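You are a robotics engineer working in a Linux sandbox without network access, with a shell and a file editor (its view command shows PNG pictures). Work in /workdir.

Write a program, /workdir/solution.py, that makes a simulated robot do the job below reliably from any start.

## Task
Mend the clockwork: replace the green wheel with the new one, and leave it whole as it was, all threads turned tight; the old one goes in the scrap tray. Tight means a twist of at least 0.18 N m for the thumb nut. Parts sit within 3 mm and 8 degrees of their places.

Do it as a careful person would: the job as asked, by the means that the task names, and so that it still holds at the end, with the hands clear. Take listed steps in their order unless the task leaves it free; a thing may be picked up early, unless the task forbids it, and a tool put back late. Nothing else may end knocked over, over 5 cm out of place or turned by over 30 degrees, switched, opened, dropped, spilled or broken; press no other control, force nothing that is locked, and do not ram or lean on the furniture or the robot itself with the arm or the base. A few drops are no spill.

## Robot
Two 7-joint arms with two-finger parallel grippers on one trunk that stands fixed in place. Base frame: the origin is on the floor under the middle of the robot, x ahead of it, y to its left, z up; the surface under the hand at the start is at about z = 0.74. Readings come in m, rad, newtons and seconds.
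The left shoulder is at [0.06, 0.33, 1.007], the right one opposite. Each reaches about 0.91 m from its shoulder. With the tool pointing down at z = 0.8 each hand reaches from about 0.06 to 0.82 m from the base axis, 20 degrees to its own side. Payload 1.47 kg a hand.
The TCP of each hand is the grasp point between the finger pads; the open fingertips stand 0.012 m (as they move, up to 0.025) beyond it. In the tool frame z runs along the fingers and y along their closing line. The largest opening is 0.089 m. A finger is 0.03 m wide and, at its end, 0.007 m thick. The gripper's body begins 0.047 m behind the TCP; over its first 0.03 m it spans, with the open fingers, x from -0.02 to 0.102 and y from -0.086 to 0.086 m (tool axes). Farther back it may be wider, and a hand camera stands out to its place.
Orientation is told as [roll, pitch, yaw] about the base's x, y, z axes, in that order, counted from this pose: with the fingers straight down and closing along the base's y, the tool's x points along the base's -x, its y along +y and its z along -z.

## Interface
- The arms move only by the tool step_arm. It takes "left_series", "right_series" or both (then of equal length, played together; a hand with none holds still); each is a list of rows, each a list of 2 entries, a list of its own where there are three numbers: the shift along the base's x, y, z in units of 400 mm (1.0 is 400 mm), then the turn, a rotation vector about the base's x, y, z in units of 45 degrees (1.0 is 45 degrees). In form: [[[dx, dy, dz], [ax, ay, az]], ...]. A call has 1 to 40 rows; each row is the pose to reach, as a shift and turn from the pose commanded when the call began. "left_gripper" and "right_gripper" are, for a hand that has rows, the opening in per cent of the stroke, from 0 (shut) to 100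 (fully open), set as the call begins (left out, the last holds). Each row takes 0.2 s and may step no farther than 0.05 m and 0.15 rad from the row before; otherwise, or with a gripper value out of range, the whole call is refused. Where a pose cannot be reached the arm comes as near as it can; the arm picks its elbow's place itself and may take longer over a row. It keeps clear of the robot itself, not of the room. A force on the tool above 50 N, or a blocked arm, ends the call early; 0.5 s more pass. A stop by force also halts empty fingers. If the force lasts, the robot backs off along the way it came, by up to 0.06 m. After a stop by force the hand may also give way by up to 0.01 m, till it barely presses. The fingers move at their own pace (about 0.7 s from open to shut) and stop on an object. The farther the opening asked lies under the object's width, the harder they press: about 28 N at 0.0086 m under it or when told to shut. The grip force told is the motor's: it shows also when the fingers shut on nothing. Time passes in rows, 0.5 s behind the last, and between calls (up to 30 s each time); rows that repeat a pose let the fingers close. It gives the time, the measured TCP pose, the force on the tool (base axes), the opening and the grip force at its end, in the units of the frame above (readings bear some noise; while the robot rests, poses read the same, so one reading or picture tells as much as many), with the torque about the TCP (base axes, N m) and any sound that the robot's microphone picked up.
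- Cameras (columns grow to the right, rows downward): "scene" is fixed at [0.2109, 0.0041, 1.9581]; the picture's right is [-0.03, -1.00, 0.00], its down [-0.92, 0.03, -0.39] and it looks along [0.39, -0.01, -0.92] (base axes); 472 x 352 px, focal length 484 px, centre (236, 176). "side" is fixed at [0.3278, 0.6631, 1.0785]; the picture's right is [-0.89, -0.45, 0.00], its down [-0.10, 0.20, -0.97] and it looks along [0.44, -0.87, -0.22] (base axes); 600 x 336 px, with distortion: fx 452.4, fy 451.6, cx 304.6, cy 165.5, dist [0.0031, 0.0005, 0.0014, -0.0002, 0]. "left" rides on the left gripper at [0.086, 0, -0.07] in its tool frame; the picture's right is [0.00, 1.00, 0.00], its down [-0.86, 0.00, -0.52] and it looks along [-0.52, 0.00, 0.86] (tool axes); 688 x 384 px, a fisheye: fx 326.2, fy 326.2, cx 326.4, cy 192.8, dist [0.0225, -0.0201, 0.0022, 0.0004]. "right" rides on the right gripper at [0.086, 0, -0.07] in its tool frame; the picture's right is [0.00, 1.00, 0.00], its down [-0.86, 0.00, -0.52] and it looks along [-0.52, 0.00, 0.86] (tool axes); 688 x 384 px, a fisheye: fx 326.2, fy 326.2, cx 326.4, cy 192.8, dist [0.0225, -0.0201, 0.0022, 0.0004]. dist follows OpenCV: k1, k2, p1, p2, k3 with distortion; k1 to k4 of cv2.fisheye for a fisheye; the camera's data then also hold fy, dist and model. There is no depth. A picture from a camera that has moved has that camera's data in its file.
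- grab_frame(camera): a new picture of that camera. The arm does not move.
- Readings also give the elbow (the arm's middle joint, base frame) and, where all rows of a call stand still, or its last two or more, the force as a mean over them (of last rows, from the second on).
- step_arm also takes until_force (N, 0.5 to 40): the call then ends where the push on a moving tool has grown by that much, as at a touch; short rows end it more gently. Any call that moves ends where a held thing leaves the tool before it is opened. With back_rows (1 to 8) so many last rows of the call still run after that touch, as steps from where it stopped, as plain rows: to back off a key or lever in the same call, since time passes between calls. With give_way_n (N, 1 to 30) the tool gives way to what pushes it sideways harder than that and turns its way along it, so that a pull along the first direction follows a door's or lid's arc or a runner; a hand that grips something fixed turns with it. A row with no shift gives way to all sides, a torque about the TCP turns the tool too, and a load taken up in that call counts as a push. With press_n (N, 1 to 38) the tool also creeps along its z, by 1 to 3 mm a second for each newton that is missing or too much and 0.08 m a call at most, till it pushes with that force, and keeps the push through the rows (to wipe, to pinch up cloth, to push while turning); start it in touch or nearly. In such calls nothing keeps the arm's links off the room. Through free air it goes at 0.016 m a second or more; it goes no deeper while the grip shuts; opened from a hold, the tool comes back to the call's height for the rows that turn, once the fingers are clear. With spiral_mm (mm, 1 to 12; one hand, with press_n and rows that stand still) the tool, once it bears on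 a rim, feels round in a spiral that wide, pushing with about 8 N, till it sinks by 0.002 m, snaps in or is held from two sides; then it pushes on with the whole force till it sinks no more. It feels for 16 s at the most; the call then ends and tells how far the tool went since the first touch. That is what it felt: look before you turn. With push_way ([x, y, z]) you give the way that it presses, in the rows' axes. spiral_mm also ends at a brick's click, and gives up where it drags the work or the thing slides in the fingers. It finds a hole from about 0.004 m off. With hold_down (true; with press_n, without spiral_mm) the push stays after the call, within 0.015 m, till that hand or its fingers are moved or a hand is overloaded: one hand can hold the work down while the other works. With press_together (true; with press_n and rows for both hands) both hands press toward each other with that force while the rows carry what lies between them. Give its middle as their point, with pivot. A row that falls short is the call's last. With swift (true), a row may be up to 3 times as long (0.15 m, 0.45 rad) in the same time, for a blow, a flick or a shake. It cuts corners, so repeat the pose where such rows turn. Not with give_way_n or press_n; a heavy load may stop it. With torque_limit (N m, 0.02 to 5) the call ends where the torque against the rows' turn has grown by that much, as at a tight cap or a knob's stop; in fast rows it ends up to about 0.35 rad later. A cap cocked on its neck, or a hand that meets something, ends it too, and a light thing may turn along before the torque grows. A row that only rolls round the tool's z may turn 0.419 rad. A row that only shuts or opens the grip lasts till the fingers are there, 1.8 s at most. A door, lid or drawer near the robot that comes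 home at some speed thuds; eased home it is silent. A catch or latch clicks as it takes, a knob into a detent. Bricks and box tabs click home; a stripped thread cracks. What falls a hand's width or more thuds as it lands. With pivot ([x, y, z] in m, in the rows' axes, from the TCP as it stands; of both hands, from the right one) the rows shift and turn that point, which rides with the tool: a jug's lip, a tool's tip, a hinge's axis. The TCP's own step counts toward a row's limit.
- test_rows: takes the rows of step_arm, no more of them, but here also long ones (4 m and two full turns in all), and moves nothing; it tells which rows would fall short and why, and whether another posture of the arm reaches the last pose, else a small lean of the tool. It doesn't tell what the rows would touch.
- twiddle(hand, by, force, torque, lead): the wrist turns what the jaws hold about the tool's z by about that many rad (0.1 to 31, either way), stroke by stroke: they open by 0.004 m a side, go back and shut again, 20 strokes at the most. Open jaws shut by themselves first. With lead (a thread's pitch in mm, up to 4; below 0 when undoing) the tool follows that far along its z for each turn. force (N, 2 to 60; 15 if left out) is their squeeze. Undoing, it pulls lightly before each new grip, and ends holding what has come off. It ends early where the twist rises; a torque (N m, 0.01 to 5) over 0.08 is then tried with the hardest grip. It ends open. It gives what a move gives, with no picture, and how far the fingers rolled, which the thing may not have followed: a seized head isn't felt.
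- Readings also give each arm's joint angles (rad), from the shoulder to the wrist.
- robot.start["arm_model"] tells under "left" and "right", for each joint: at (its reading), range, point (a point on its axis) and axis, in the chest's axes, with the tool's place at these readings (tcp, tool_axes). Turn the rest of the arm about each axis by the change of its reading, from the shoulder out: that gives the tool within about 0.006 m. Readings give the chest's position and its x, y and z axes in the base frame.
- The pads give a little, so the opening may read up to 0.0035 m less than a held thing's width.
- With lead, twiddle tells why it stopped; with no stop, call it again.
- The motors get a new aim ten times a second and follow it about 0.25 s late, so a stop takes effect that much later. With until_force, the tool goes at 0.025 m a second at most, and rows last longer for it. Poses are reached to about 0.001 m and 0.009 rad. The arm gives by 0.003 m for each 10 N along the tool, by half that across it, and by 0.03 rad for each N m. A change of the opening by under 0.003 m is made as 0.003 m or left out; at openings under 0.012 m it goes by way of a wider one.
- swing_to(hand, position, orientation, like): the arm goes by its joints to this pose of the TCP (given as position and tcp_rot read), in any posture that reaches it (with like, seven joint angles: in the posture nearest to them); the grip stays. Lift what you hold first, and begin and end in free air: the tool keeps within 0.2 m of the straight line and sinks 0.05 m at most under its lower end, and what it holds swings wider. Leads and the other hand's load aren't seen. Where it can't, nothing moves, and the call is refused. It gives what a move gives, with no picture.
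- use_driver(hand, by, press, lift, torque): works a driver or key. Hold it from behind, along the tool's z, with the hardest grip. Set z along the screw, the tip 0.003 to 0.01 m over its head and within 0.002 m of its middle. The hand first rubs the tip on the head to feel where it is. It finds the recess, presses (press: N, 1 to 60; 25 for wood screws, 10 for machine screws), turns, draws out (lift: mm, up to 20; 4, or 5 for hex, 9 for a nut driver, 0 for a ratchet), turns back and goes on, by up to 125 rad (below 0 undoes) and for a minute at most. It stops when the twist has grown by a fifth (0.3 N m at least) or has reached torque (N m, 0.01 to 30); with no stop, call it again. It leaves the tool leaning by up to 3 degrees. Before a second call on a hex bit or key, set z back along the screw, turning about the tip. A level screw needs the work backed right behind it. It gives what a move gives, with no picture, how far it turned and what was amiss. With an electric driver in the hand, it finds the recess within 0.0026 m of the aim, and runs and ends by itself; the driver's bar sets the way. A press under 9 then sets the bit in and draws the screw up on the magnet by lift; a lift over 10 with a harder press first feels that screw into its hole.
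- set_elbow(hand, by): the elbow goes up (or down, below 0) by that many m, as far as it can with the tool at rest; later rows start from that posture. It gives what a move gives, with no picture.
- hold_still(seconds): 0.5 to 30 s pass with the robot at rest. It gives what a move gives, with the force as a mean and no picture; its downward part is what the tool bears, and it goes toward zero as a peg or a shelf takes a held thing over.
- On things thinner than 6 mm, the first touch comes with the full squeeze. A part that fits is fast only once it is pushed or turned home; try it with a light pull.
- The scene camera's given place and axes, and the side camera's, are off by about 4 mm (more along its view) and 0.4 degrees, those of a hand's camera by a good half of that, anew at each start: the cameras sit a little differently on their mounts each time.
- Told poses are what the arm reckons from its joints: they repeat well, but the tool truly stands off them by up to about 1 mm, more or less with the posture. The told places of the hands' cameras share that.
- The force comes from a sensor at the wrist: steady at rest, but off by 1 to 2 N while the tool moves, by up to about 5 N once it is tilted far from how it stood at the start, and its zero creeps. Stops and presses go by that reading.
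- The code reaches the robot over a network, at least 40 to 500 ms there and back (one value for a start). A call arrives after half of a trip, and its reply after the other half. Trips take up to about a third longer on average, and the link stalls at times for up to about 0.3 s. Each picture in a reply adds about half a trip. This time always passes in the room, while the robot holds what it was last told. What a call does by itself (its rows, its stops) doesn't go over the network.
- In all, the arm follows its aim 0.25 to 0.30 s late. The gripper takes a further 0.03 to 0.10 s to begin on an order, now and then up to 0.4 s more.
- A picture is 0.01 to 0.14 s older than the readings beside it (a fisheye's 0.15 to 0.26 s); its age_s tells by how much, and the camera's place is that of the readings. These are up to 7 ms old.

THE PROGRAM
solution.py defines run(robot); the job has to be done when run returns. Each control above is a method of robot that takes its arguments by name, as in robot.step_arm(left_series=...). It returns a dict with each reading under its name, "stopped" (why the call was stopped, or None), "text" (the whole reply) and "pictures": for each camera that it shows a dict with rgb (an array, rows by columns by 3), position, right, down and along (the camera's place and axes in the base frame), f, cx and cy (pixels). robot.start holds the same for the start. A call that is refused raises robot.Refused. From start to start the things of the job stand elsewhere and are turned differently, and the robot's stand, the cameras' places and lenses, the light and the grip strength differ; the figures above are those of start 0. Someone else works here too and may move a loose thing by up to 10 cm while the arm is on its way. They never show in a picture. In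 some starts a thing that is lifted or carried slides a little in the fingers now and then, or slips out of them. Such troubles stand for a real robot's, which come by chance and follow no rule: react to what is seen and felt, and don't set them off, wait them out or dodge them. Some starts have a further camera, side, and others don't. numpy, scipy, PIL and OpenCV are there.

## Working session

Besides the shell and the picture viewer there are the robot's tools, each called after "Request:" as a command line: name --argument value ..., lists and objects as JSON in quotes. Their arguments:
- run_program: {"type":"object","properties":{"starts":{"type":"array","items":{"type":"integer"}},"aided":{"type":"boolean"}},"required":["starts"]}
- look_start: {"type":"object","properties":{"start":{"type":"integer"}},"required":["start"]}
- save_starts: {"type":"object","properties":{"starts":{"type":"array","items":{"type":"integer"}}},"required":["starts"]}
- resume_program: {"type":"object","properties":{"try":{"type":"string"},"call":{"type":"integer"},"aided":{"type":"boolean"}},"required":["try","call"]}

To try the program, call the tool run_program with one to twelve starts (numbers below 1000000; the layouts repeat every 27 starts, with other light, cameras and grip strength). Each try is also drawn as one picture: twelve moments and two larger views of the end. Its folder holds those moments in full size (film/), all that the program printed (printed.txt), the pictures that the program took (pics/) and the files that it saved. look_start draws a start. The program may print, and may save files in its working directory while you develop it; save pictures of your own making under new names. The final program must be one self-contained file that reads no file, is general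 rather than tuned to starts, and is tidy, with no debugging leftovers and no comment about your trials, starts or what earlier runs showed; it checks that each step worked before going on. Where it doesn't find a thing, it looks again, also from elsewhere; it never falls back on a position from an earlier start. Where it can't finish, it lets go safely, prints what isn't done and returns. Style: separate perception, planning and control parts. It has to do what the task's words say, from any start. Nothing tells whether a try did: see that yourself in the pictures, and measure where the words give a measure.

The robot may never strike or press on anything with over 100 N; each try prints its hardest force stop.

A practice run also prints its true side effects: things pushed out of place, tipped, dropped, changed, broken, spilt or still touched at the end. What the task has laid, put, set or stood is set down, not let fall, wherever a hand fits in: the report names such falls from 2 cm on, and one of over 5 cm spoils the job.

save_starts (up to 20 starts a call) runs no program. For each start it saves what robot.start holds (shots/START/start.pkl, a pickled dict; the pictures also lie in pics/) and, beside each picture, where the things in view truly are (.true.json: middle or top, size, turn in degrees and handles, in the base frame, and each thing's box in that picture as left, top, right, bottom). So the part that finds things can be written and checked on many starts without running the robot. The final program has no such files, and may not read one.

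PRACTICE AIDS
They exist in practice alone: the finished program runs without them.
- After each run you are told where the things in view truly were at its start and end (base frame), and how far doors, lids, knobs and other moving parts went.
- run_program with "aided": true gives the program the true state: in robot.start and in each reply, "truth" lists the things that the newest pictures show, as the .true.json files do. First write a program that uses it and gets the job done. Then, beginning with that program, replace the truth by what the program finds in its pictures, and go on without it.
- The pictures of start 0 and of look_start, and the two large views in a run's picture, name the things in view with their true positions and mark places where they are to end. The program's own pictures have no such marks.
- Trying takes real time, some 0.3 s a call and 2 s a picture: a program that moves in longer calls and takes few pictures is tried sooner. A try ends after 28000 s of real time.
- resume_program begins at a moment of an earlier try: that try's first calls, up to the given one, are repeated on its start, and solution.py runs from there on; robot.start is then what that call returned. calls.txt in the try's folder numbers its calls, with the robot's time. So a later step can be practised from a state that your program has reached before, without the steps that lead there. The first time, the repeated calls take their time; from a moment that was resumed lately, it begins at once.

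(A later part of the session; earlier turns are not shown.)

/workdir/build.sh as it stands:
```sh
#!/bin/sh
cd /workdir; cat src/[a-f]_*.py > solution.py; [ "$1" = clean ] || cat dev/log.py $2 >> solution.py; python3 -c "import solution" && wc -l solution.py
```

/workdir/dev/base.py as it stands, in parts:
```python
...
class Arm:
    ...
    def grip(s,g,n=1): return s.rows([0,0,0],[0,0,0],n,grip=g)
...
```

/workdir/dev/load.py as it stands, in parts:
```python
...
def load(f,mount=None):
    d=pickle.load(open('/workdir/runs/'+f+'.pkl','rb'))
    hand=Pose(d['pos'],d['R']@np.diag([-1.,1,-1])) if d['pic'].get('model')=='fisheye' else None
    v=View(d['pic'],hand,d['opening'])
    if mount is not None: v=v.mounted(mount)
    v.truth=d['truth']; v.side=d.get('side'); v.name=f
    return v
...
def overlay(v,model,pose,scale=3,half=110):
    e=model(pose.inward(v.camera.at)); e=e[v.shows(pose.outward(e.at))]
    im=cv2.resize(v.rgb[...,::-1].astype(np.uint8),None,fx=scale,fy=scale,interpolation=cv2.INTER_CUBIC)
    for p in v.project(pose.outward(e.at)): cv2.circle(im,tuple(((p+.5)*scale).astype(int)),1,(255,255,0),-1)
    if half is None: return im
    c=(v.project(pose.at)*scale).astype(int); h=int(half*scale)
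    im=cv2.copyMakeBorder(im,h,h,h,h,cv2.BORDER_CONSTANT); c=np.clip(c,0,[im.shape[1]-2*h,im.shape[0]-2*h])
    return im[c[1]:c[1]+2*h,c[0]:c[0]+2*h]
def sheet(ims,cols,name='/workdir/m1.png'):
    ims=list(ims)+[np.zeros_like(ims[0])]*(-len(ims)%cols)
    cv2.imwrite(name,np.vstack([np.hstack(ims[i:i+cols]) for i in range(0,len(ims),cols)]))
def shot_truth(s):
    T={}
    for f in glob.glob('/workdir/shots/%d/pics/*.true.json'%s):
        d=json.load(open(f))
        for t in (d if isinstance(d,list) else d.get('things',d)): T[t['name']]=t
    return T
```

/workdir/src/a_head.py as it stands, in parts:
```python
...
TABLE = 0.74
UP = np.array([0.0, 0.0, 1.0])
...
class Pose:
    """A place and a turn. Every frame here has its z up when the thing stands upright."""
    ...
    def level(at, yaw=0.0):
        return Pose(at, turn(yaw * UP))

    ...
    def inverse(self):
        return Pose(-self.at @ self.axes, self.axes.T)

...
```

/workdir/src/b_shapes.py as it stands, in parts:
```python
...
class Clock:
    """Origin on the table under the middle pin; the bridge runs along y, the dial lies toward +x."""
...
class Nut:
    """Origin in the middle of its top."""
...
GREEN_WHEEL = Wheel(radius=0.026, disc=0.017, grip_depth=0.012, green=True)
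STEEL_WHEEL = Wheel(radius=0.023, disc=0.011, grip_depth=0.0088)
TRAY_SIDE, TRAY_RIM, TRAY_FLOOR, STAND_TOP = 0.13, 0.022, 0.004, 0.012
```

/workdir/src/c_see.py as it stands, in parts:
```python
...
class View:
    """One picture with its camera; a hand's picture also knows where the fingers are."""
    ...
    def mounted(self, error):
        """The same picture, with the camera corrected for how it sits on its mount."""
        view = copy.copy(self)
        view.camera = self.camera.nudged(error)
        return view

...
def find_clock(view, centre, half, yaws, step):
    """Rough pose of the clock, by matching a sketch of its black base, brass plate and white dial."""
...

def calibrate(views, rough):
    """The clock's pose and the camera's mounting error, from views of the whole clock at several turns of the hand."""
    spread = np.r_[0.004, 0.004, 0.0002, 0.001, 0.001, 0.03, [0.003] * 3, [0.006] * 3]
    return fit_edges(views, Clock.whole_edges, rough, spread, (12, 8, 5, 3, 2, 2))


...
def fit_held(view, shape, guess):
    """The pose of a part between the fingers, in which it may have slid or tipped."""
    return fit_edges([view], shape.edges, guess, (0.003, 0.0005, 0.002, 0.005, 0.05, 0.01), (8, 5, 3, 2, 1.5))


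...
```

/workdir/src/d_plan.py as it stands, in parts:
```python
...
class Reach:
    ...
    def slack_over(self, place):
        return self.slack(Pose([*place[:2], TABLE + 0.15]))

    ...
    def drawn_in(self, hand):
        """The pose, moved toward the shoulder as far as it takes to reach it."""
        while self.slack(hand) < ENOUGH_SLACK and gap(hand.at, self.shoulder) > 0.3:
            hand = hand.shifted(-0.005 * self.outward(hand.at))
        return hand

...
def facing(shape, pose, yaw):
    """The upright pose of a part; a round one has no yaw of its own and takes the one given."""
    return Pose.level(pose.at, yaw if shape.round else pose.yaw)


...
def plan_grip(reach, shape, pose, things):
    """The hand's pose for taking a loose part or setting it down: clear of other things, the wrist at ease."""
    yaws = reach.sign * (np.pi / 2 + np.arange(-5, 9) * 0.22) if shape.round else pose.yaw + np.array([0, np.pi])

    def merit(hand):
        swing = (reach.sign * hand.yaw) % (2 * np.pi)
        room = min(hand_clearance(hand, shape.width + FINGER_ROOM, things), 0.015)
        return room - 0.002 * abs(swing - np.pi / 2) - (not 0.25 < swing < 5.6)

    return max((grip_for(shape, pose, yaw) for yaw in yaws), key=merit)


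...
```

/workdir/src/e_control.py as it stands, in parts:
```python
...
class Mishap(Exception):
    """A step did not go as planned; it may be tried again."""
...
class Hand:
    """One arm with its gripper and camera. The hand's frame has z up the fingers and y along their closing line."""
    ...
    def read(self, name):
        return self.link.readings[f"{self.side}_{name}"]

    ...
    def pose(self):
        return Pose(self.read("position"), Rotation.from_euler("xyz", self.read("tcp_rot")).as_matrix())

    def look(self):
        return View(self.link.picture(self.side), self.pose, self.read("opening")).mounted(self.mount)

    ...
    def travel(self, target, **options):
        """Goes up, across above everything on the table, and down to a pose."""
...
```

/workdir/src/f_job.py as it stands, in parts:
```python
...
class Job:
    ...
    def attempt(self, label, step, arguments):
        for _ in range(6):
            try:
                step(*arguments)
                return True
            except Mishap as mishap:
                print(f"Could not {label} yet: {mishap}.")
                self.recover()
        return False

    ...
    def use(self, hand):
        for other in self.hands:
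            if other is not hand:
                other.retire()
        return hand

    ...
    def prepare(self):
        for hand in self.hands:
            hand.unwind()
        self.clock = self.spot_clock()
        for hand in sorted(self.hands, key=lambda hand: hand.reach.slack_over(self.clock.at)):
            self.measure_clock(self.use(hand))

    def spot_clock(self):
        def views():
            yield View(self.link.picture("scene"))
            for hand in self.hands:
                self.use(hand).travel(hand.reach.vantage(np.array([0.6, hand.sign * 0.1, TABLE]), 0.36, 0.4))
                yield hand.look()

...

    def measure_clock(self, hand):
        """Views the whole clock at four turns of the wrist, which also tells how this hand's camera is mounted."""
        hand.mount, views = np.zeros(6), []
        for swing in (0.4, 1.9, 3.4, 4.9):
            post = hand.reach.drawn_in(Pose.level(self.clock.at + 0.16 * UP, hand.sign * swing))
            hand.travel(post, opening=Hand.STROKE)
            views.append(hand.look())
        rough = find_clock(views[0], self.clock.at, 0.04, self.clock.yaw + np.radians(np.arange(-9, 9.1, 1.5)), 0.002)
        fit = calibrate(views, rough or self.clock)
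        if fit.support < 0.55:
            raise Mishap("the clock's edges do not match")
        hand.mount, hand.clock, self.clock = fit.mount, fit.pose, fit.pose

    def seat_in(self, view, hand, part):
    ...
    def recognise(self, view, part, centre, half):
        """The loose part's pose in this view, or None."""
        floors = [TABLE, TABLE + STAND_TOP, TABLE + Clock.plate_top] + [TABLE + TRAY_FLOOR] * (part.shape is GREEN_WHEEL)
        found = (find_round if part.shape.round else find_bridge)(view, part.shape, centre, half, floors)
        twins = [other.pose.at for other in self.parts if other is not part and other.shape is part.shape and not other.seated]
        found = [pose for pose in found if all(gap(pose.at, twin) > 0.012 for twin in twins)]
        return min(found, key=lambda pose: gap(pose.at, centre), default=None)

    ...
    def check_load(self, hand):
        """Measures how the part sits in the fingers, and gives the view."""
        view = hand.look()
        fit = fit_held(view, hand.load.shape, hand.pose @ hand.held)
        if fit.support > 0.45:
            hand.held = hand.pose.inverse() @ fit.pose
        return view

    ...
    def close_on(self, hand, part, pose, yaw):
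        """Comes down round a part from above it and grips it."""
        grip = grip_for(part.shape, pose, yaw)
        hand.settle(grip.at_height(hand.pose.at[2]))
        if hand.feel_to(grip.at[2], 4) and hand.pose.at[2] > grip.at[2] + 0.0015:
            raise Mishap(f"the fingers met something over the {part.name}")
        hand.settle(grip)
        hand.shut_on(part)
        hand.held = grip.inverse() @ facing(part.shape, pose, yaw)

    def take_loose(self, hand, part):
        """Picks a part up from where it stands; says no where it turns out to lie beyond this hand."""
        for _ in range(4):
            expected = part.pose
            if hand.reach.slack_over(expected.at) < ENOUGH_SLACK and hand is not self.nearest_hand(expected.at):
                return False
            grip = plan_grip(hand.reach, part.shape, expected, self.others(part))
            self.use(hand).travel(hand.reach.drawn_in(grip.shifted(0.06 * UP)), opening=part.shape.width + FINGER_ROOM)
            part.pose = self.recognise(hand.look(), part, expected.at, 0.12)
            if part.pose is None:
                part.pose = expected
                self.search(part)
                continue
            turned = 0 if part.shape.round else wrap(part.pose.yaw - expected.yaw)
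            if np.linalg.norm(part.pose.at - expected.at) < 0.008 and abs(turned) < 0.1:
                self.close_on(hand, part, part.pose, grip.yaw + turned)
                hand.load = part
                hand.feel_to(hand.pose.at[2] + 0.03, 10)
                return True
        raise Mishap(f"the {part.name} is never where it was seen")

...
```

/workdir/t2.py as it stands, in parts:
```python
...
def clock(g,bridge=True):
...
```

View /workdir/m1.png

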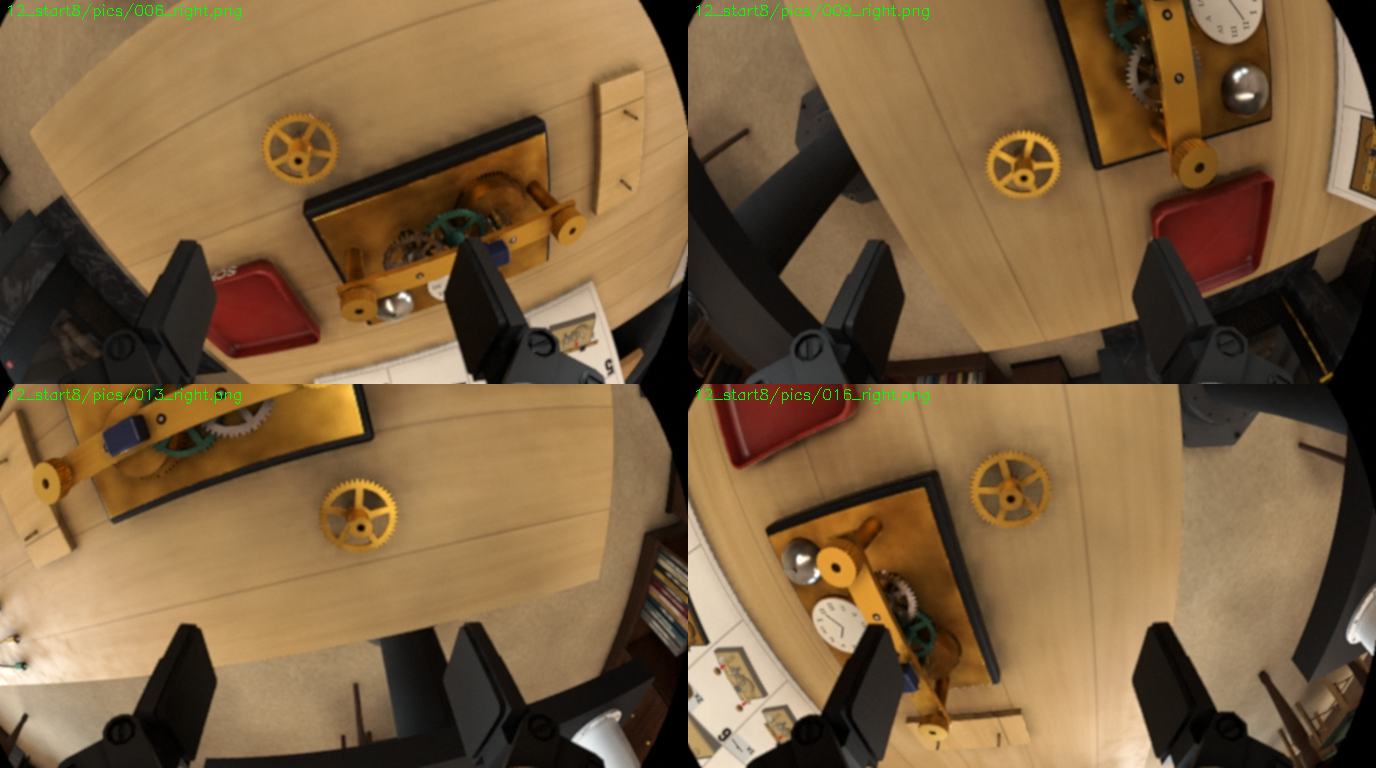

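```bash
cd /workdir; cat > dev/runv.py <<'E'
exec(open('/workdir/dev/load.py').read())
import os,re
from PIL import Image
def run_views(run):
    """the hand views of a run, by picture counter"""
    D=pickle.load(open('/workdir/runs/%s/views.pkl'%run,'rb'))
    files=sorted((f for f in glob.glob('/workdir/runs/%s/pics/*.png'%run) if not os.path.basename(f).startswith('000_')),key=lambda f:int(os.path.basename(f).split('_')[0]))
    out={}
    for d in D:
        d['file']=files[d['n']-1]; out[d['n']]=d
    return out
def view_of(d,mounted=True):
    pic=json.load(open(d['file'][:-4]+'.json')); pic['rgb']=np.array(Image.open(d['file']).convert('RGB'))
    v=View(pic,Pose(d['at'],d['axes']),d['opening']); v.truth=d['truth']; v.side=d['side']
    return v.mounted(d['mount']) if mounted else v
E
cat > t9.py <<'E'
exec(open('/workdir/dev/runv.py').read())
V=run_views('012_start17')
ims=[]
for n in (36,37,38,42,43,56):
    d=V[n]; v=view_of(d); print(n,d['file'],d['side'])
    if n==56: 
        ims.append(overlay(v,Nut.edges,Pose((0.5869,-0.0851,0.755)),4,55)); continue
    if n==36:
        ims.append(overlay(v,STEEL_WHEEL.edges,Pose((0.55576,-0.21031,0.781)),3,73.4)[:440,:440]); continue
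    f=fit_held(v,STEEL_WHEEL,v.hand@Pose(*d['held']))
    ims.append(overlay(v,STEEL_WHEEL.edges,f.pose,2,110))
print([i.shape for i in ims])
sheet(ims,3)
E
python3 t9.py
```

```text
36 /workdir/runs/012_start17/pics/309_right.png right
37 /workdir/runs/012_start17/pics/325_right.png right
38 /workdir/runs/012_start17/pics/332_right.png right
42 /workdir/runs/012_start17/pics/361_right.png right
43 /workdir/runs/012_start17/pics/368_right.png right
56 /workdir/runs/012_start17/pics/540_right.png right
[(440, 440, 3), (440, 440, 3), (440, 440, 3), (440, 440, 3), (440, 440, 3), (440, 440, 3)]
```

View /workdir/m1.png

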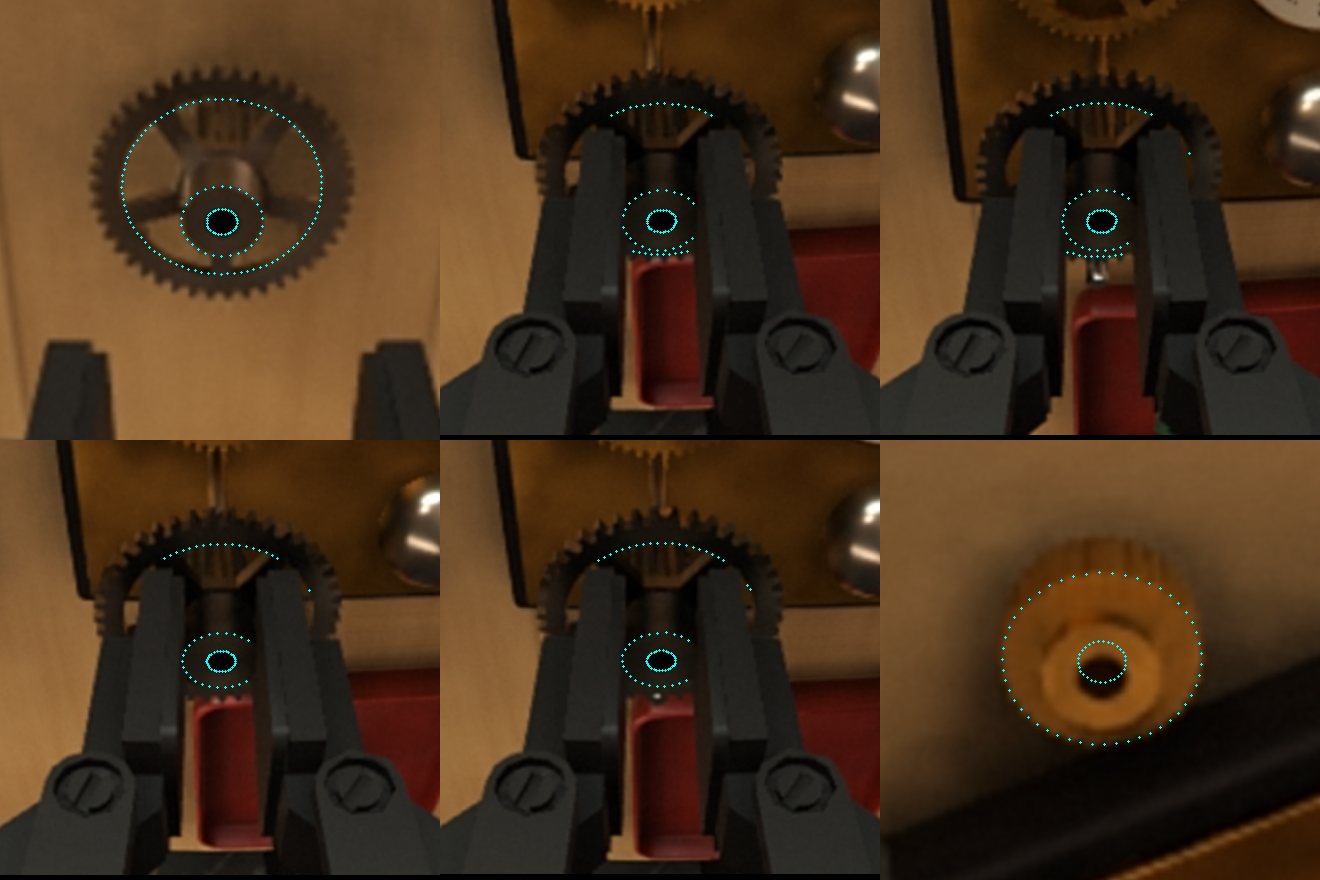

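```bash
cd /workdir; python3 - <<'E'
import re
def sub(f,a,b):
    s=open(f).read(); assert s.count(a)==1,(f,a,s.count(a)); open(f,'w').write(s.replace(a,b))
sub('src/f_job.py','''        self.clock = self.spot_clock()
        for hand in sorted(self.hands, key=lambda hand: hand.reach.slack_over(self.clock.at)):
            self.measure_clock(self.use(hand))
''','''        self.clock = self.spot_clock()
        near, far = sorted(self.hands, key=lambda hand: -hand.reach.slack_over(self.clock.at))
        views = self.circle_clock(near)
        rough = find_clock(views[0], self.clock.at, 0.04, self.clock.yaw + np.radians(np.arange(-9, 9.1, 1.5)), 0.002)
        self.clock = self.measure_clock(near, views, rough or self.clock, 0.004)
        self.measure_clock(far, self.circle_clock(far), self.clock, 0.001)
''')
sub('src/f_job.py','''    def measure_clock(self, hand):
        """Views the whole clock at four turns of the wrist, which also tells how this hand's camera is mounted."""
        hand.mount, views = np.zeros(6), []
        for swing in (0.4, 1.9, 3.4, 4.9):
            post = hand.reach.drawn_in(Pose.level(self.clock.at + 0.16 * UP, hand.sign * swing))
            hand.travel(post, opening=Hand.STROKE)
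            views.append(hand.look())
        rough = find_clock(views[0], self.clock.at, 0.04, self.clock.yaw + np.radians(np.arange(-9, 9.1, 1.5)), 0.002)
        fit = calibrate(views, rough or self.clock)
        if fit.support < 0.55:
            raise Mishap("the clock's edges do not match")
        hand.mount, hand.clock, self.clock = fit.mount, fit.pose, fit.pose
''','''    def circle_clock(self, hand):
        """Views of the whole clock at four turns of the wrist."""
        hand.mount, views = np.zeros(6), []
        for swing in (0.4, 1.9, 3.4, 4.9):
            post = hand.reach.drawn_in(Pose.level(self.clock.at + 0.16 * UP, hand.sign * swing))
            self.use(hand).travel(post, opening=Hand.STROKE)
            views.append(hand.look())
        return views

    def measure_clock(self, hand, views, rough, doubt):
        """Finds where the clock stands for this hand, and how the hand's camera is mounted."""
        fit = calibrate(views, rough, doubt)
        if fit.support < 0.55:
            raise Mishap("the clock's edges do not match")
        hand.mount, hand.clock = fit.mount, fit.pose
        return fit.pose
''')
sub('src/c_see.py','''def calibrate(views, rough):''','''def calibrate(views, rough, doubt):''')
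sub('src/c_see.py','''np.r_[0.004, 0.004, 0.0002, 0.001, 0.001, 0.03, [0.003] * 3''','''np.r_[doubt, doubt, 0.0002, 0.001, 0.001, 7 * doubt, [0.003] * 3''')
E
cat > t10.py <<'E'
exec(open('/workdir/dev/runv.py').read())
V=run_views('012_start8')
T=shot_truth(8); print({k:v['centre'] for k,v in T.items()})
for k in (2,7,12):
    vs=[view_of(V[n],False) for n in range(k,k+4)]
    f=calibrate(vs,Pose.level((0.7045,0.1555,0.74),0.003),0.001); print(f.pose.at*1e3,f.pose.yaw,f.support,f.count,f.mount*1e3)
sheet([overlay(v.mounted(f.mount),Clock.whole_edges,f.pose,1,None) for v in vs],2)
E
python3 t10.py
```

```text
Traceback (most recent call last):
  File "/workdir/t10.py", line 3, in <module>
    T=shot_truth(8); print({k:v['centre'] for k,v in T.items()})
                              ~^^^^^^^^^^
KeyError: 'centre'
```

```bash
cd /workdir; sed -i "s/print({k:v\['centre'\] for k,v in T.items()})/print(T)/" t10.py; python3 t10.py
```

```text
{'spring barrel': {'name': 'spring barrel', 'centre': [0.705, 0.193, 0.786], 'size': [0.06, 0.06, 0.041], 'yaw': -90.0, 'tilt': 0, 'foot_top_z': [0.766, 0.807], 'box': [292, 282, 334, 314]}, 'new wheel': {'name': 'new wheel', 'centre': [0.605, 0.073, 0.76], 'size': [0.052, 0.052, 0.041], 'yaw': -14.0, 'tilt': 0, 'foot_top_z': [0.74, 0.781], 'box': [206, 228, 245, 259]}, 'steel wheel': {'name': 'steel wheel', 'centre': [0.705, 0.121, 0.786], 'size': [0.046, 0.046, 0.041], 'yaw': -90.0, 'tilt': 0, 'foot_top_z': [0.766, 0.807], 'box': [247, 291, 279, 313]}, 'clock bridge': {'name': 'clock bridge', 'centre': [0.705, 0.155, 0.817], 'size': [0.188, 0.02, 0.018], 'yaw': -90.0, 'tilt': 0, 'foot_top_z': [0.808, 0.826], 'box': [221, 309, 351, 330]}, 'thumb nut': {'name': 'thumb nut', 'centre': [0.705, 0.074, 0.82], 'size': [0.026, 0.026, 0.015],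 'yaw': -90.0, 'tilt': 0, 'foot_top_z': [0.813, 0.828], 'box': [219, 312, 239, 331]}, 'green wheel': {'name': 'green wheel', 'centre': [0.705, 0.155, 0.786], 'size': [0.052, 0.052, 0.041], 'yaw': -90.0, 'tilt': 0, 'foot_top_z': [0.766, 0.807], 'box': [268, 292, 306, 314]}, 'scrap tray inside': {'name': 'scrap tray inside', 'top': [0.76, -0.07, 0.744], 'size': [0.12, 0.12], 'yaw': -90.0}, 'clock frame': {'name': 'clock frame', 'centre': [0.735, 0.155, 0.782], 'size': [0.21, 0.164, 0.084], 'yaw': -90.0, 'tilt': 0, 'foot_top_z': [0.74, 0.824], 'box': [217, 259, 358, 336]}, 'wheel stand': {'name': 'wheel stand', 'centre': [0.72, 0.365, 0.756], 'size': [0.07, 0.15, 0.032], 'yaw': -90.0, 'tilt': 0, 'foot_top_z': [0.74, 0.772], 'box': [392, 255, 449, 321]}, 'scrap tray': {'name': 'scrap tray', 'centre': [0.76, -0.07, 0.751], 'size': [0.13, 0.13, 0.022], 'yaw': -90.0, 'tilt': 0, 'foot_top_z': [0.74, 0.762], 'box': [126, 269, 174, 320]}}
[704.7  154.71 740.  ] 0.0062407463252698945 0.9221693430131885 389 [-2.03  2.63  0.83 -1.94  2.32  1.8 ]
[704.69 154.76 740.  ] 0.0061402630776710865 0.961686480818093 394 [-1.97  2.21  0.84 -4.44  2.04  1.32]
[704.68 154.7  740.  ] 0.006314623199041296 0.9427909218595308 390 [-1.98  2.43  0.84 -2.78  2.71  1.24]
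```

```bash
cd /workdir; python3 - <<'E'
def sub(f,a,b):
    s=open(f).read(); assert s.count(a)==1,(f,a,s.count(a)); open(f,'w').write(s.replace(a,b))
sub('src/c_see.py','(0.003, 0.0005, 0.002, 0.005, 0.05, 0.01)','(0.003, 0.0005, 0.002, 0.005, 0.012, 0.01)')
sub('src/f_job.py','''        fit = fit_held(view, hand.load.shape, hand.pose @ hand.held)
''','''        fit = fit_held(view, hand.load.shape, hand.pose @ hand.gripped)
''')
sub('src/f_job.py','''        hand.held = grip.inverse() @ facing(part.shape, pose, yaw)
''','''        hand.held = hand.gripped = grip.inverse() @ facing(part.shape, pose, yaw)
''')
sub('src/f_job.py','''[TABLE, TABLE + STAND_TOP, TABLE + Clock.plate_top] + [TABLE + TRAY_FLOOR] * (part.shape is GREEN_WHEEL)''','''[TABLE, TABLE + STAND_TOP, TABLE + Clock.plate_top]''')
sub('src/f_job.py','for _ in range(6):\n            try:','for _ in range(4):\n            try:')
sub('src/d_plan.py','np.arange(-5, 9) * 0.22','np.arange(-6, 9) * 0.22')
E
./build.sh
```

```text
1351 solution.py
```

Request:
run_program --starts '[4,6,7,8,9,10,11,12,13,14,15,16]' --aided true

```text
start 4: the program ran to its end; ended at 639 s after 438 calls; force stops 0; side effects: none; picture: runs/013_start4/film.png
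truly, at the start (base frame, m): spring barrel middle [0.605, 0.193, 0.786], turned -90.0 degrees; new wheel middle [0.513, 0.321, 0.76], turned 109.0 degrees; steel wheel middle [0.605, 0.121, 0.786], turned -90.0 degrees; clock bridge middle [0.605, 0.155, 0.817], turned -90.0 degrees; thumb nut middle [0.605, 0.236, 0.82], turned -90.0 degrees; thumb nut middle [0.605, 0.074, 0.82], turned -90.0 degrees; green wheel middle [0.605, 0.155, 0.786], turned -90.0 degrees; scrap tray inside top [0.66, -0.07, 0.744], turned -90.0 degrees; scrap tray middle [0.66, -0.07, 0.751], turned -90.0 degrees; clock frame middle [0.635, 0.155, 0.782], turned -90.0 degrees; wheel stand middle [0.577, 0.411, 0.756], turned -57.0 degrees
truly, at the end (base frame, m): spring barrel middle [0.605, 0.193, 0.786], turned -90.0 degrees; new wheel middle [0.605, 0.155, 0.786], turned 110.0 degrees; steel wheel middle [0.605, 0.121, 0.786], turned -86.0 degrees; clock bridge middle [0.605, 0.155, 0.817], turned -90.0 degrees; thumb nut middle [0.453, 0.281, 0.747], turned -35.0 degrees; thumb nut middle [0.496, 0.082, 0.747], turned 111.0 degrees; green wheel middle [0.662, -0.074, 0.764], turned -85.0 degrees; scrap tray inside top [0.66, -0.07, 0.744], turned -90.0 degrees; wheel stand middle [0.577, 0.411, 0.756], turned -57.0 degrees; yellow plug middle [0.469, 0.572, 0.747], turned 180.0 degrees; green plug middle [0.419, 0.617, 0.747], turned 180.0 degrees; blue plug middle [0.524, 0.567, 0.747], turned 180.0 degrees; clock frame middle [0.635, 0.155, 0.782], turned -90.0 degrees; red plug middle [0.574, 0.627, 0.747], turned 180.0 degrees
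                                                                                                                                                                                                                                                                                                                                                                                                                                                                                                                                                                                                                                                                                                                                                                                                                                                                                                                                                                                                                                                                                                                                                                                                                                                                                                                                                                                                                                                                                                                                                                                                                                                                                                                                                                                                                                                                                                                                                                                                                                                                                                                                                                                                                                                                                                                                                                                                                                                                                                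                                                                                                  .

start 6: the program ran to its end; ended at 833 s after 478 calls; force stops 0; side effects: none; picture: runs/013_start6/film.png
truly, at the start (base frame, m): spring barrel middle [0.605, 0.043, 0.786], turned -90.0 degrees; new wheel middle [0.538, 0.217, 0.76], turned 109.0 degrees; steel wheel middle [0.605, -0.029, 0.786], turned -90.0 degrees; clock bridge middle [0.605, 0.005, 0.817], turned -90.0 degrees; thumb nut middle [0.605, 0.086, 0.82], turned -90.0 degrees; thumb nut middle [0.605, -0.076, 0.82], turned -90.0 degrees; green wheel middle [0.605, 0.005, 0.786], turned -90.0 degrees; scrap tray inside top [0.66, -0.22, 0.744], turned -90.0 degrees; scrap tray middle [0.66, -0.22, 0.751], turned -90.0 degrees; wheel stand middle [0.62, 0.229, 0.756], turned -81.0 degrees; clock frame middle [0.635, 0.005, 0.782], turned -90.0 degrees
truly, at the end (base frame, m): spring barrel middle [0.605, 0.043, 0.786], turned -90.0 degrees; new wheel middle [0.605, 0.005, 0.786], turned 110.0 degrees; steel wheel middle [0.605, -0.029, 0.786], turned -89.0 degrees; clock bridge middle [0.605, 0.004, 0.817], turned -90.0 degrees; thumb nut middle [0.605, 0.086, 0.82], turned 126.0 degrees; thumb nut middle [0.605, -0.076, 0.82], turned 61.0 degrees; green wheel middle [0.657, -0.223, 0.764], turned -89.0 degrees; scrap tray inside top [0.66, -0.22, 0.744], turned -90.0 degrees; green plug middle [0.419, 0.467, 0.747], turned 180.0 degrees; yellow plug middle [0.469, 0.422, 0.747], turned 180.0 degrees; blue plug middle [0.524, 0.417, 0.747], turned 180.0 degrees; red plug middle [0.574, 0.477, 0.747], turned 180.0 degrees; wheel stand middle [0.62, 0.229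, 0.756], turned -81.0 degrees; scrap tray middle [0.66, -0.22, 0.751], turned -90.0 degrees
                                                                                                                                                                                                                                                                                                                                                                                                                                                                                                                                                                                                                                                                                                                                                                                                                                                                                                                                                                                                                                                                                                                                                                                                                                                                                                                                                                                                                                                                                                                                                                                                                                                                                                                                                                                                                                                                                                                                                                                                                                                                                                                                                                                                                                                                                                                                                                                                   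                                                                                                                                                                                               .

start 7: the program ran to its end; ended at 760 s after 468 calls; force stops 0; side effects: none; picture: runs/013_start7/film.png
truly, at the start (base frame, m): spring barrel middle [0.605, 0.193, 0.786], turned -90.0 degrees; new wheel middle [0.7, 0.308, 0.76], turned -171.0 degrees; steel wheel middle [0.605, 0.121, 0.786], turned -90.0 degrees; clock bridge middle [0.605, 0.155, 0.817], turned -90.0 degrees; thumb nut middle [0.605, 0.236, 0.82], turned -90.0 degrees; thumb nut middle [0.605, 0.074, 0.82], turned -90.0 degrees; green wheel middle [0.605, 0.155, 0.786], turned -90.0 degrees; scrap tray inside top [0.66, -0.07, 0.744], turned -90.0 degrees; scrap tray middle [0.66, -0.07, 0.751], turned -90.0 degrees; clock frame middle [0.635, 0.155, 0.782], turned -90.0 degrees
truly, at the end (base frame, m): spring barrel middle [0.605, 0.193, 0.786], turned -90.0 degrees; new wheel middle [0.605, 0.156, 0.786], turned -170.0 degrees; steel wheel middle [0.604, 0.121, 0.786], turned -91.0 degrees; clock bridge middle [0.605, 0.155, 0.817], turned -90.0 degrees; thumb nut middle [0.605, 0.236, 0.82], turned 63.0 degrees; thumb nut middle [0.605, 0.074, 0.82], turned 124.0 degrees; green wheel middle [0.661, -0.073, 0.764], turned -89.0 degrees; scrap tray inside top [0.66, -0.07, 0.744], turned -90.0 degrees; yellow plug middle [0.469, 0.572, 0.747], turned -180.0 degrees; green plug middle [0.419, 0.617, 0.747], turned -180.0 degrees; blue plug middle [0.524, 0.567, 0.747], turned -180.0 degrees; wheel stand middle [0.645, 0.367, 0.756], turned -99.0 degrees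; clock frame middle [0.635, 0.155, 0.782], turned -90.0 degrees; red plug middle [0.574, 0.627, 0.747], turned -180.0 degrees
                                                                                                                                                                                                                                                                                                                                                                                                                                                                                                                                                                                                                                                                                                                                                                                                                                                                                                                                                                                                                                                                                                                                                                                                                                                                                                                                                                                                                                                                                                                                                                                                                                                                                                                                                                                                                                                                                                                                                                                                                                                                                                                                                                                                                                                                                                                                                                 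                                                                                                                                                                                                                                 .

start 8: the program ran to its end; ended at 603 s after 371 calls; force stops 0; side effects: none; picture: runs/013_start8/film.png
truly, at the start (base frame, m): spring barrel middle [0.705, 0.193, 0.786], turned -90.0 degrees; new wheel middle [0.605, 0.073, 0.76], turned -14.0 degrees; steel wheel middle [0.705, 0.121, 0.786], turned -90.0 degrees; clock bridge middle [0.705, 0.155, 0.817], turned -90.0 degrees; thumb nut middle [0.705, 0.236, 0.82], turned -90.0 degrees; thumb nut middle [0.705, 0.074, 0.82], turned -90.0 degrees; green wheel middle [0.705, 0.155, 0.786], turned -90.0 degrees; scrap tray inside top [0.76, -0.07, 0.744], turned -90.0 degrees; clock frame middle [0.735, 0.155, 0.782], turned -90.0 degrees; wheel stand middle [0.72, 0.365, 0.756], turned -90.0 degrees; scrap tray middle [0.76, -0.07, 0.751], turned -90.0 degrees
truly, at the end (base frame, m): spring barrel middle [0.705, 0.193, 0.786], turned -90.0 degrees; new wheel middle [0.632, 0.073, 0.759], turned -28.0 degrees; steel wheel middle [0.576, 0.307, 0.76], turned -89.0 degrees; clock bridge middle [0.525, 0.152, 0.749], turned -90.0 degrees; thumb nut middle [0.595, 0.231, 0.747], turned 150.0 degrees; thumb nut middle [0.605, -0.009, 0.747], turned -159.0 degrees; green wheel middle [0.752, -0.079, 0.764], turned -85.0 degrees; scrap tray inside top [0.76, -0.07, 0.744], turned -90.0 degrees; yellow plug middle [0.569, 0.572, 0.747], turned -180.0 degrees; green plug middle [0.519, 0.617, 0.747], turned -180.0 degrees; blue plug middle [0.624,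 0.567, 0.747], turned -180.0 degrees
                                                                                                                                                                                                                                                                                                                                                                                                                                                                                                                                                                                                                                                                                                                                                                                                                                                                                                                                                                                                                                                                                                                                                                                                                                                                                                                                                                                                                                                                                                                                                                                                                                                                                                                                                                                                                                                                                                                                                                                                                                                                                                                                                                                                                                                                                                                                                                                                                                                          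                                                                                                                                        .

start 9: the program ran to its end; ended at 2431 s after 1221 calls; force stops 1, the hardest at 50 N; side effects: none; picture: runs/013_start9/film.png
truly, at the start (base frame, m): spring barrel middle [0.605, 0.093, 0.786], turned -90.0 degrees; new wheel middle [0.562, 0.222, 0.76], turned -3.0 degrees; steel wheel middle [0.605, 0.021, 0.786], turned -90.0 degrees; clock bridge middle [0.605, 0.055, 0.817], turned -90.0 degrees; thumb nut middle [0.605, 0.136, 0.82], turned -90.0 degrees; thumb nut middle [0.605, -0.026, 0.82], turned -90.0 degrees; green wheel middle [0.605, 0.055, 0.786], turned -90.0 degrees; scrap tray inside top [0.66, -0.17, 0.744], turned -90.0 degrees; scrap tray middle [0.66, -0.17, 0.751], turned -90.0 degrees; clock frame middle [0.635, 0.055, 0.782], turned -90.0 degrees; wheel stand middle [0.626, 0.316, 0.756], turned -53.0 degrees; yellow plug middle [0.469, 0.472, 0.747], turned 180.0 degrees; blue plug middle [0.524, 0.467, 0.747], turned 180.0 degrees; green plug middle [0.419, 0.517, 0.747], turned 180.0 degrees
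truly, at the end (base frame, m): spring barrel middle [0.605, 0.093, 0.786], turned -90.0 degrees; new wheel middle [0.57, 0.197, 0.759], turned 2.0 degrees; steel wheel middle [0.605, 0.021, 0.786], turned -92.0 degrees; clock bridge middle [0.606, 0.055, 0.817], turned -90.0 degrees; thumb nut middle [0.487, 0.115, 0.753], turned 162.0 degrees; thumb nut middle [0.495, -0.022, 0.747], turned 111.0 degrees; green wheel middle [0.66, -0.175, 0.764], turned -92.0 degrees; scrap tray inside top [0.66, -0.17, 0.744], turned -90.0 degrees; yellow plug middle [0.469, 0.472, 0.747], turned 180.0 degrees; green plug middle [0.419, 0.517, 0.747], turned 180.0 degrees; blue plug middle [0.524, 0.467, 0.747], turned 180.0 degrees; wheel stand middle [0.626, 0.316, 0.756], turned -53.0 degrees; red plug middle [0.574, 0.527, 0.747], turned 180.0 degrees; scrap tray middle [0.66, -0.17, 0.751], turned -90.0 degrees
                                                                                                                                                                                                                                                                                                                                                                                                                                                                                                                                                                                                                                                                                                                                                                                                                                                                                                                                                                                                                                                                                                                                                                                                                                                                                                                                                                                                                                                                                                                                         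                                                                                                                                                                                                                                                                                                                                                                                                                                                                                                                                                                                                                                                                                                                                                                                                                                                                                                                                                                                                                                                         .

start 10: the program ran to its end; ended at 829 s after 502 calls; force stops 0; side effects: none; picture: runs/013_start10/film.png
truly, at the start (base frame, m): spring barrel middle [0.655, 0.093, 0.786], turned -90.0 degrees; new wheel middle [0.53, 0.266, 0.76], turned -63.0 degrees; steel wheel middle [0.655, 0.021, 0.786], turned -90.0 degrees; clock bridge middle [0.655, 0.055, 0.817], turned -90.0 degrees; thumb nut middle [0.655, 0.136, 0.82], turned -90.0 degrees; thumb nut middle [0.655, -0.026, 0.82], turned -90.0 degrees; green wheel middle [0.655, 0.055, 0.786], turned -90.0 degrees; scrap tray inside top [0.71, -0.17, 0.744], turned -90.0 degrees; wheel stand middle [0.606, 0.262, 0.756], turned -127.0 degrees; clock frame middle [0.685, 0.055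, 0.782], turned -90.0 degrees; yellow plug middle [0.519, 0.472, 0.747], turned 180.0 degrees; blue plug middle [0.574, 0.467, 0.747], turned 180.0 degrees; green plug middle [0.469, 0.517, 0.747], turned 180.0 degrees
truly, at the end (base frame, m): spring barrel middle [0.655, 0.093, 0.786], turned -90.0 degrees; new wheel middle [0.655, 0.055, 0.786], turned -66.0 degrees; steel wheel middle [0.655, 0.021, 0.786], turned -86.0 degrees; clock bridge middle [0.655, 0.055, 0.817], turned -90.0 degrees; thumb nut middle [0.655, 0.136, 0.82], turned 138.0 degrees; thumb nut middle [0.655, -0.026, 0.82], turned 98.0 degrees; green wheel middle [0.708, -0.172, 0.764], turned -89.0 degrees; scrap tray inside top [0.71, -0.17, 0.744], turned -90.0 degrees; green plug middle [0.469, 0.517, 0.747], turned 180.0 degrees; yellow plug middle [0.519, 0.472, 0.747], turned 180.0 degrees; blue plug middle [0.574, 0.467, 0.747], turned 180.0 degrees; wheel stand middle [0.606, 0.262, 0.756], turned -127.0 degrees; red plug middle [0.624, 0.527, 0.747], turned 180.0 degrees
                                                                                                                                                                                                                                                                                                                                                                                                                                                                                                                                                                                                                                                                                                                                                                                                                                                                                                                                                                                                                                                                                                                                                                                                                                                                                                                                                                         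                                                                                                                                                                                                                                                                                                                                                                                                                                                                                                                                                                                                                                                                                                                                                                                                                                                                                                                                                                                                                                                                                                                                                                                                                         .

start 11: the program ran to its end; ended at 780 s after 486 calls; force stops 0; side effects: none; picture: runs/013_start11/film.png
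truly, at the start (base frame, m): spring barrel middle [0.605, 0.093, 0.786], turned -90.0 degrees; new wheel middle [0.502, 0.131, 0.76], turned 134.0 degrees; steel wheel middle [0.605, 0.021, 0.786], turned -90.0 degrees; clock bridge middle [0.605, 0.055, 0.817], turned -90.0 degrees; thumb nut middle [0.605, 0.136, 0.82], turned -90.0 degrees; thumb nut middle [0.605, -0.026, 0.82], turned -90.0 degrees; green wheel middle [0.605, 0.055, 0.786], turned -90.0 degrees; scrap tray inside top [0.66, -0.17, 0.744], turned -90.0 degrees; wheel stand middle [0.62, 0.265, 0.756], turned -90.0 degrees; clock frame middle [0.635, 0.055, 0.782], turned -90.0 degrees; yellow plug middle [0.469, 0.472, 0.747], turned 180.0 degrees; blue plug middle [0.524, 0.467, 0.747], turned 180.0 degrees; green plug middle [0.419, 0.517, 0.747], turned 180.0 degrees; scrap tray middle [0.66, -0.17, 0.751], turned -90.0 degrees
truly, at the end (base frame, m): spring barrel middle [0.605, 0.093, 0.786], turned -90.0 degrees; new wheel middle [0.605, 0.055, 0.786], turned 134.0 degrees; steel wheel middle [0.605, 0.021, 0.786], turned -96.0 degrees; clock bridge middle [0.605, 0.054, 0.817], turned -90.0 degrees; thumb nut middle [0.605, 0.136, 0.82], turned 120.0 degrees; thumb nut middle [0.605, -0.026, 0.82], turned -147.0 degrees; green wheel middle [0.659, -0.168, 0.764], turned -90.0 degrees; scrap tray inside top [0.66, -0.17, 0.744], turned -90.0 degrees; yellow plug middle [0.469, 0.472, 0.747], turned 180.0 degrees; green plug middle [0.419, 0.517, 0.747], turned 180.0 degrees; blue plug middle [0.524, 0.467, 0.747], turned 180.0 degrees; red plug middle [0.574, 0.527, 0.747], turned 180.0 degrees; wheel stand middle [0.62, 0.265, 0.756], turned -90.0 degrees; scrap tray middle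 [0.66, -0.17, 0.751], turned -90.0 degrees
                                                                                                                                                                                                                                                                                                                                                                                                                                                                                                                                                                                                                                                                                                                                                                                                                                                                                                                                                                                                                                                                                                                                                                                                                                                                                                                                                                                                                                                                                                                                                                                                                                                                                                                                                                                                                                                                                                                                                                                                                                                                                                                                                                                                                                                                                                                                                                                                                                                    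                                                                                                                                              .

start 12: the program ran to its end; ended at 821 s after 491 calls; force stops 0; side effects: none; picture: runs/013_start12/film.png
truly, at the start (base frame, m): spring barrel middle [0.655, 0.043, 0.786], turned -90.0 degrees; new wheel middle [0.549, 0.175, 0.76], turned 49.0 degrees; steel wheel middle [0.655, -0.029, 0.786], turned -90.0 degrees; clock bridge middle [0.655, 0.005, 0.817], turned -90.0 degrees; thumb nut middle [0.655, 0.086, 0.82], turned -90.0 degrees; thumb nut middle [0.655, -0.076, 0.82], turned -90.0 degrees; green wheel middle [0.655, 0.005, 0.786], turned -90.0 degrees; scrap tray inside top [0.71, -0.22, 0.744], turned -90.0 degrees; wheel stand middle [0.649, 0.184, 0.756], turned -82.0 degrees; yellow plug middle [0.519, 0.422, 0.747], turned 180.0 degrees; clock frame middle [0.685, 0.005, 0.782], turned -90.0 degrees; blue plug middle [0.574, 0.417, 0.747], turned 180.0 degrees; green plug middle [0.469, 0.467, 0.747], turned 180.0 degrees; scrap tray middle [0.71, -0.22, 0.751], turned -90.0 degrees
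truly, at the end (base frame, m): spring barrel middle [0.655, 0.043, 0.786], turned -90.0 degrees; new wheel middle [0.655, 0.005, 0.786], turned 50.0 degrees; steel wheel middle [0.655, -0.029, 0.786], turned -94.0 degrees; clock bridge middle [0.655, 0.005, 0.817], turned -90.0 degrees; thumb nut middle [0.655, 0.086, 0.82], turned 149.0 degrees; thumb nut middle [0.655, -0.076, 0.82], turned 86.0 degrees; green wheel middle [0.71, -0.223, 0.764], turned -91.0 degrees; scrap tray inside top [0.71, -0.22, 0.744], turned -90.0 degrees; green plug middle [0.469, 0.467, 0.747], turned 180.0 degrees; yellow plug middle [0.519, 0.422, 0.747], turned 180.0 degrees; blue plug middle [0.574, 0.417, 0.747], turned 180.0 degrees; red plug middle [0.624, 0.477, 0.747], turned 180.0 degrees; wheel stand middle [0.649, 0.184, 0.756], turned -82.0 degrees
                                                                                                                                                                                                                                                                                                                                                                                                                                                                                                                                                                                                                                                                                                                                                                                                                                                                                                                                                                                                                                                                                                                                                                                                                                                                                                                                                                                                                                                                                                                                                                                                       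                                                                                                                                                                                                                                                                                                                                                                                                                                                                                                                                                                                                                                                                                                                                                                                                                                                                                                                                                                                           .

start 13: the program ran to its end; ended at 824 s after 553 calls; force stops 0; side effects: none; picture: runs/013_start13/film.png
truly, at the start (base frame, m): spring barrel middle [0.655, 0.043, 0.786], turned -90.0 degrees; new wheel middle [0.711, 0.235, 0.76], turned 48.0 degrees; steel wheel middle [0.655, -0.029, 0.786], turned -90.0 degrees; clock bridge middle [0.655, 0.005, 0.817], turned -90.0 degrees; thumb nut middle [0.655, 0.086, 0.82], turned -90.0 degrees; thumb nut middle [0.655, -0.076, 0.82], turned -90.0 degrees; green wheel middle [0.655, 0.005, 0.786], turned -90.0 degrees; scrap tray inside top [0.71, -0.22, 0.744], turned -90.0 degrees; wheel stand middle [0.649, 0.213, 0.756], turned -124.0 degrees; yellow plug middle [0.519, 0.422, 0.747], turned 180.0 degrees; blue plug middle [0.574, 0.417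, 0.747], turned 180.0 degrees; green plug middle [0.469, 0.467, 0.747], turned 180.0 degrees; clock frame middle [0.685, 0.005, 0.782], turned -90.0 degrees; red plug middle [0.624, 0.477, 0.747], turned 180.0 degrees; scrap tray middle [0.71, -0.22, 0.751], turned -90.0 degrees
truly, at the end (base frame, m): spring barrel middle [0.655, 0.043, 0.786], turned -90.0 degrees; new wheel middle [0.655, 0.005, 0.786], turned 49.0 degrees; steel wheel middle [0.655, -0.029, 0.786], turned -93.0 degrees; clock bridge middle [0.655, 0.005, 0.817], turned -90.0 degrees; thumb nut middle [0.655, 0.086, 0.82], turned 141.0 degrees; thumb nut middle [0.655, -0.076, 0.82], turned 84.0 degrees; green wheel middle [0.709, -0.222, 0.764], turned -91.0 degrees; scrap tray inside top [0.71, -0.22, 0.744], turned -90.0 degrees; green plug middle [0.469, 0.467, 0.747], turned 180.0 degrees; yellow plug middle [0.519, 0.422, 0.747], turned 180.0 degrees; blue plug middle [0.574, 0.417, 0.747], turned 180.0 degrees; red plug middle [0.624, 0.477, 0.747], turned 180.0 degrees; wheel stand middle [0.649, 0.213, 0.756], turned -124.0 degrees
                                                                                                                                                                                                                                                                                                                                                                                                                                                                                                                                                                                                                                                                                                                                                                                                                                                                                                                                                                                                                                                                                                                                                                                                                                                                                                            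                                                                                                                                                                                                                                                                                                                                                                                                                                                                                                                                                                                                                                                                                                                                                                                                                                                                                                                                                                                                                                                                                                                                                                                                                                                                                      .

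start 14: the program ran to its end; ended at 857 s after 472 calls; force stops 0; side effects: none; picture: runs/013_start14/film.png
truly, at the start (base frame, m): spring barrel middle [0.555, 0.093, 0.786], turned -90.0 degrees; new wheel middle [0.612, 0.31, 0.76], turned 46.0 degrees; steel wheel middle [0.555, 0.021, 0.786], turned -90.0 degrees; clock bridge middle [0.555, 0.055, 0.817], turned -90.0 degrees; thumb nut middle [0.555, 0.136, 0.82], turned -90.0 degrees; thumb nut middle [0.555, -0.026, 0.82], turned -90.0 degrees; green wheel middle [0.555, 0.055, 0.786], turned -90.0 degrees; scrap tray inside top [0.61, -0.17, 0.744], turned -90.0 degrees; wheel stand middle [0.575, 0.246, 0.756], turned -107.0 degrees; clock frame middle [0.585, 0.055, 0.782], turned -90.0 degrees; scrap tray middle [0.61, -0.17, 0.751], turned -90.0 degrees; yellow plug middle [0.419, 0.472, 0.747], turned 180.0 degrees; blue plug middle [0.474, 0.467, 0.747], turned 180.0 degrees
truly, at the end (base frame, m): spring barrel middle [0.555, 0.093, 0.786], turned -90.0 degrees; new wheel middle [0.555, 0.055, 0.786], turned 46.0 degrees; steel wheel middle [0.555, 0.021, 0.786], turned -87.0 degrees; clock bridge middle [0.555, 0.056, 0.817], turned -90.0 degrees; thumb nut middle [0.555, 0.136, 0.82], turned 147.0 degrees; thumb nut middle [0.555, -0.026, 0.82], turned 78.0 degrees; green wheel middle [0.611, -0.174, 0.764], turned -90.0 degrees; scrap tray inside top [0.61, -0.17, 0.744], turned -90.0 degrees; blue plug middle [0.474, 0.467, 0.747], turned 180.0 degrees; red plug middle [0.524, 0.527, 0.747], turned 180.0 degrees; wheel stand middle [0.575, 0.246, 0.756], turned -107.0 degrees; scrap tray middle [0.61, -0.17, 0.751], turned -90.0 degrees
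                                                                                                                                                                                                                                                                                                                                                                                                                                                                                                                                                                                                                                                                                                                                                                                                                                                                                                                                                                                                                                                                                                                                                                                                                                                                                                                                                                                                                                                                                                                                                                                                                                                                                                                                                                                                                                                                                                                                                                                                                                                                                                                                                                                                                                                                                                                                                                                                                                                                                                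                                                                                                  .

start 15: the program ran to its end; ended at 798 s after 387 calls; force stops 0; side effects: ck broken was dropped, not set down; picture: runs/013_start15/film.png
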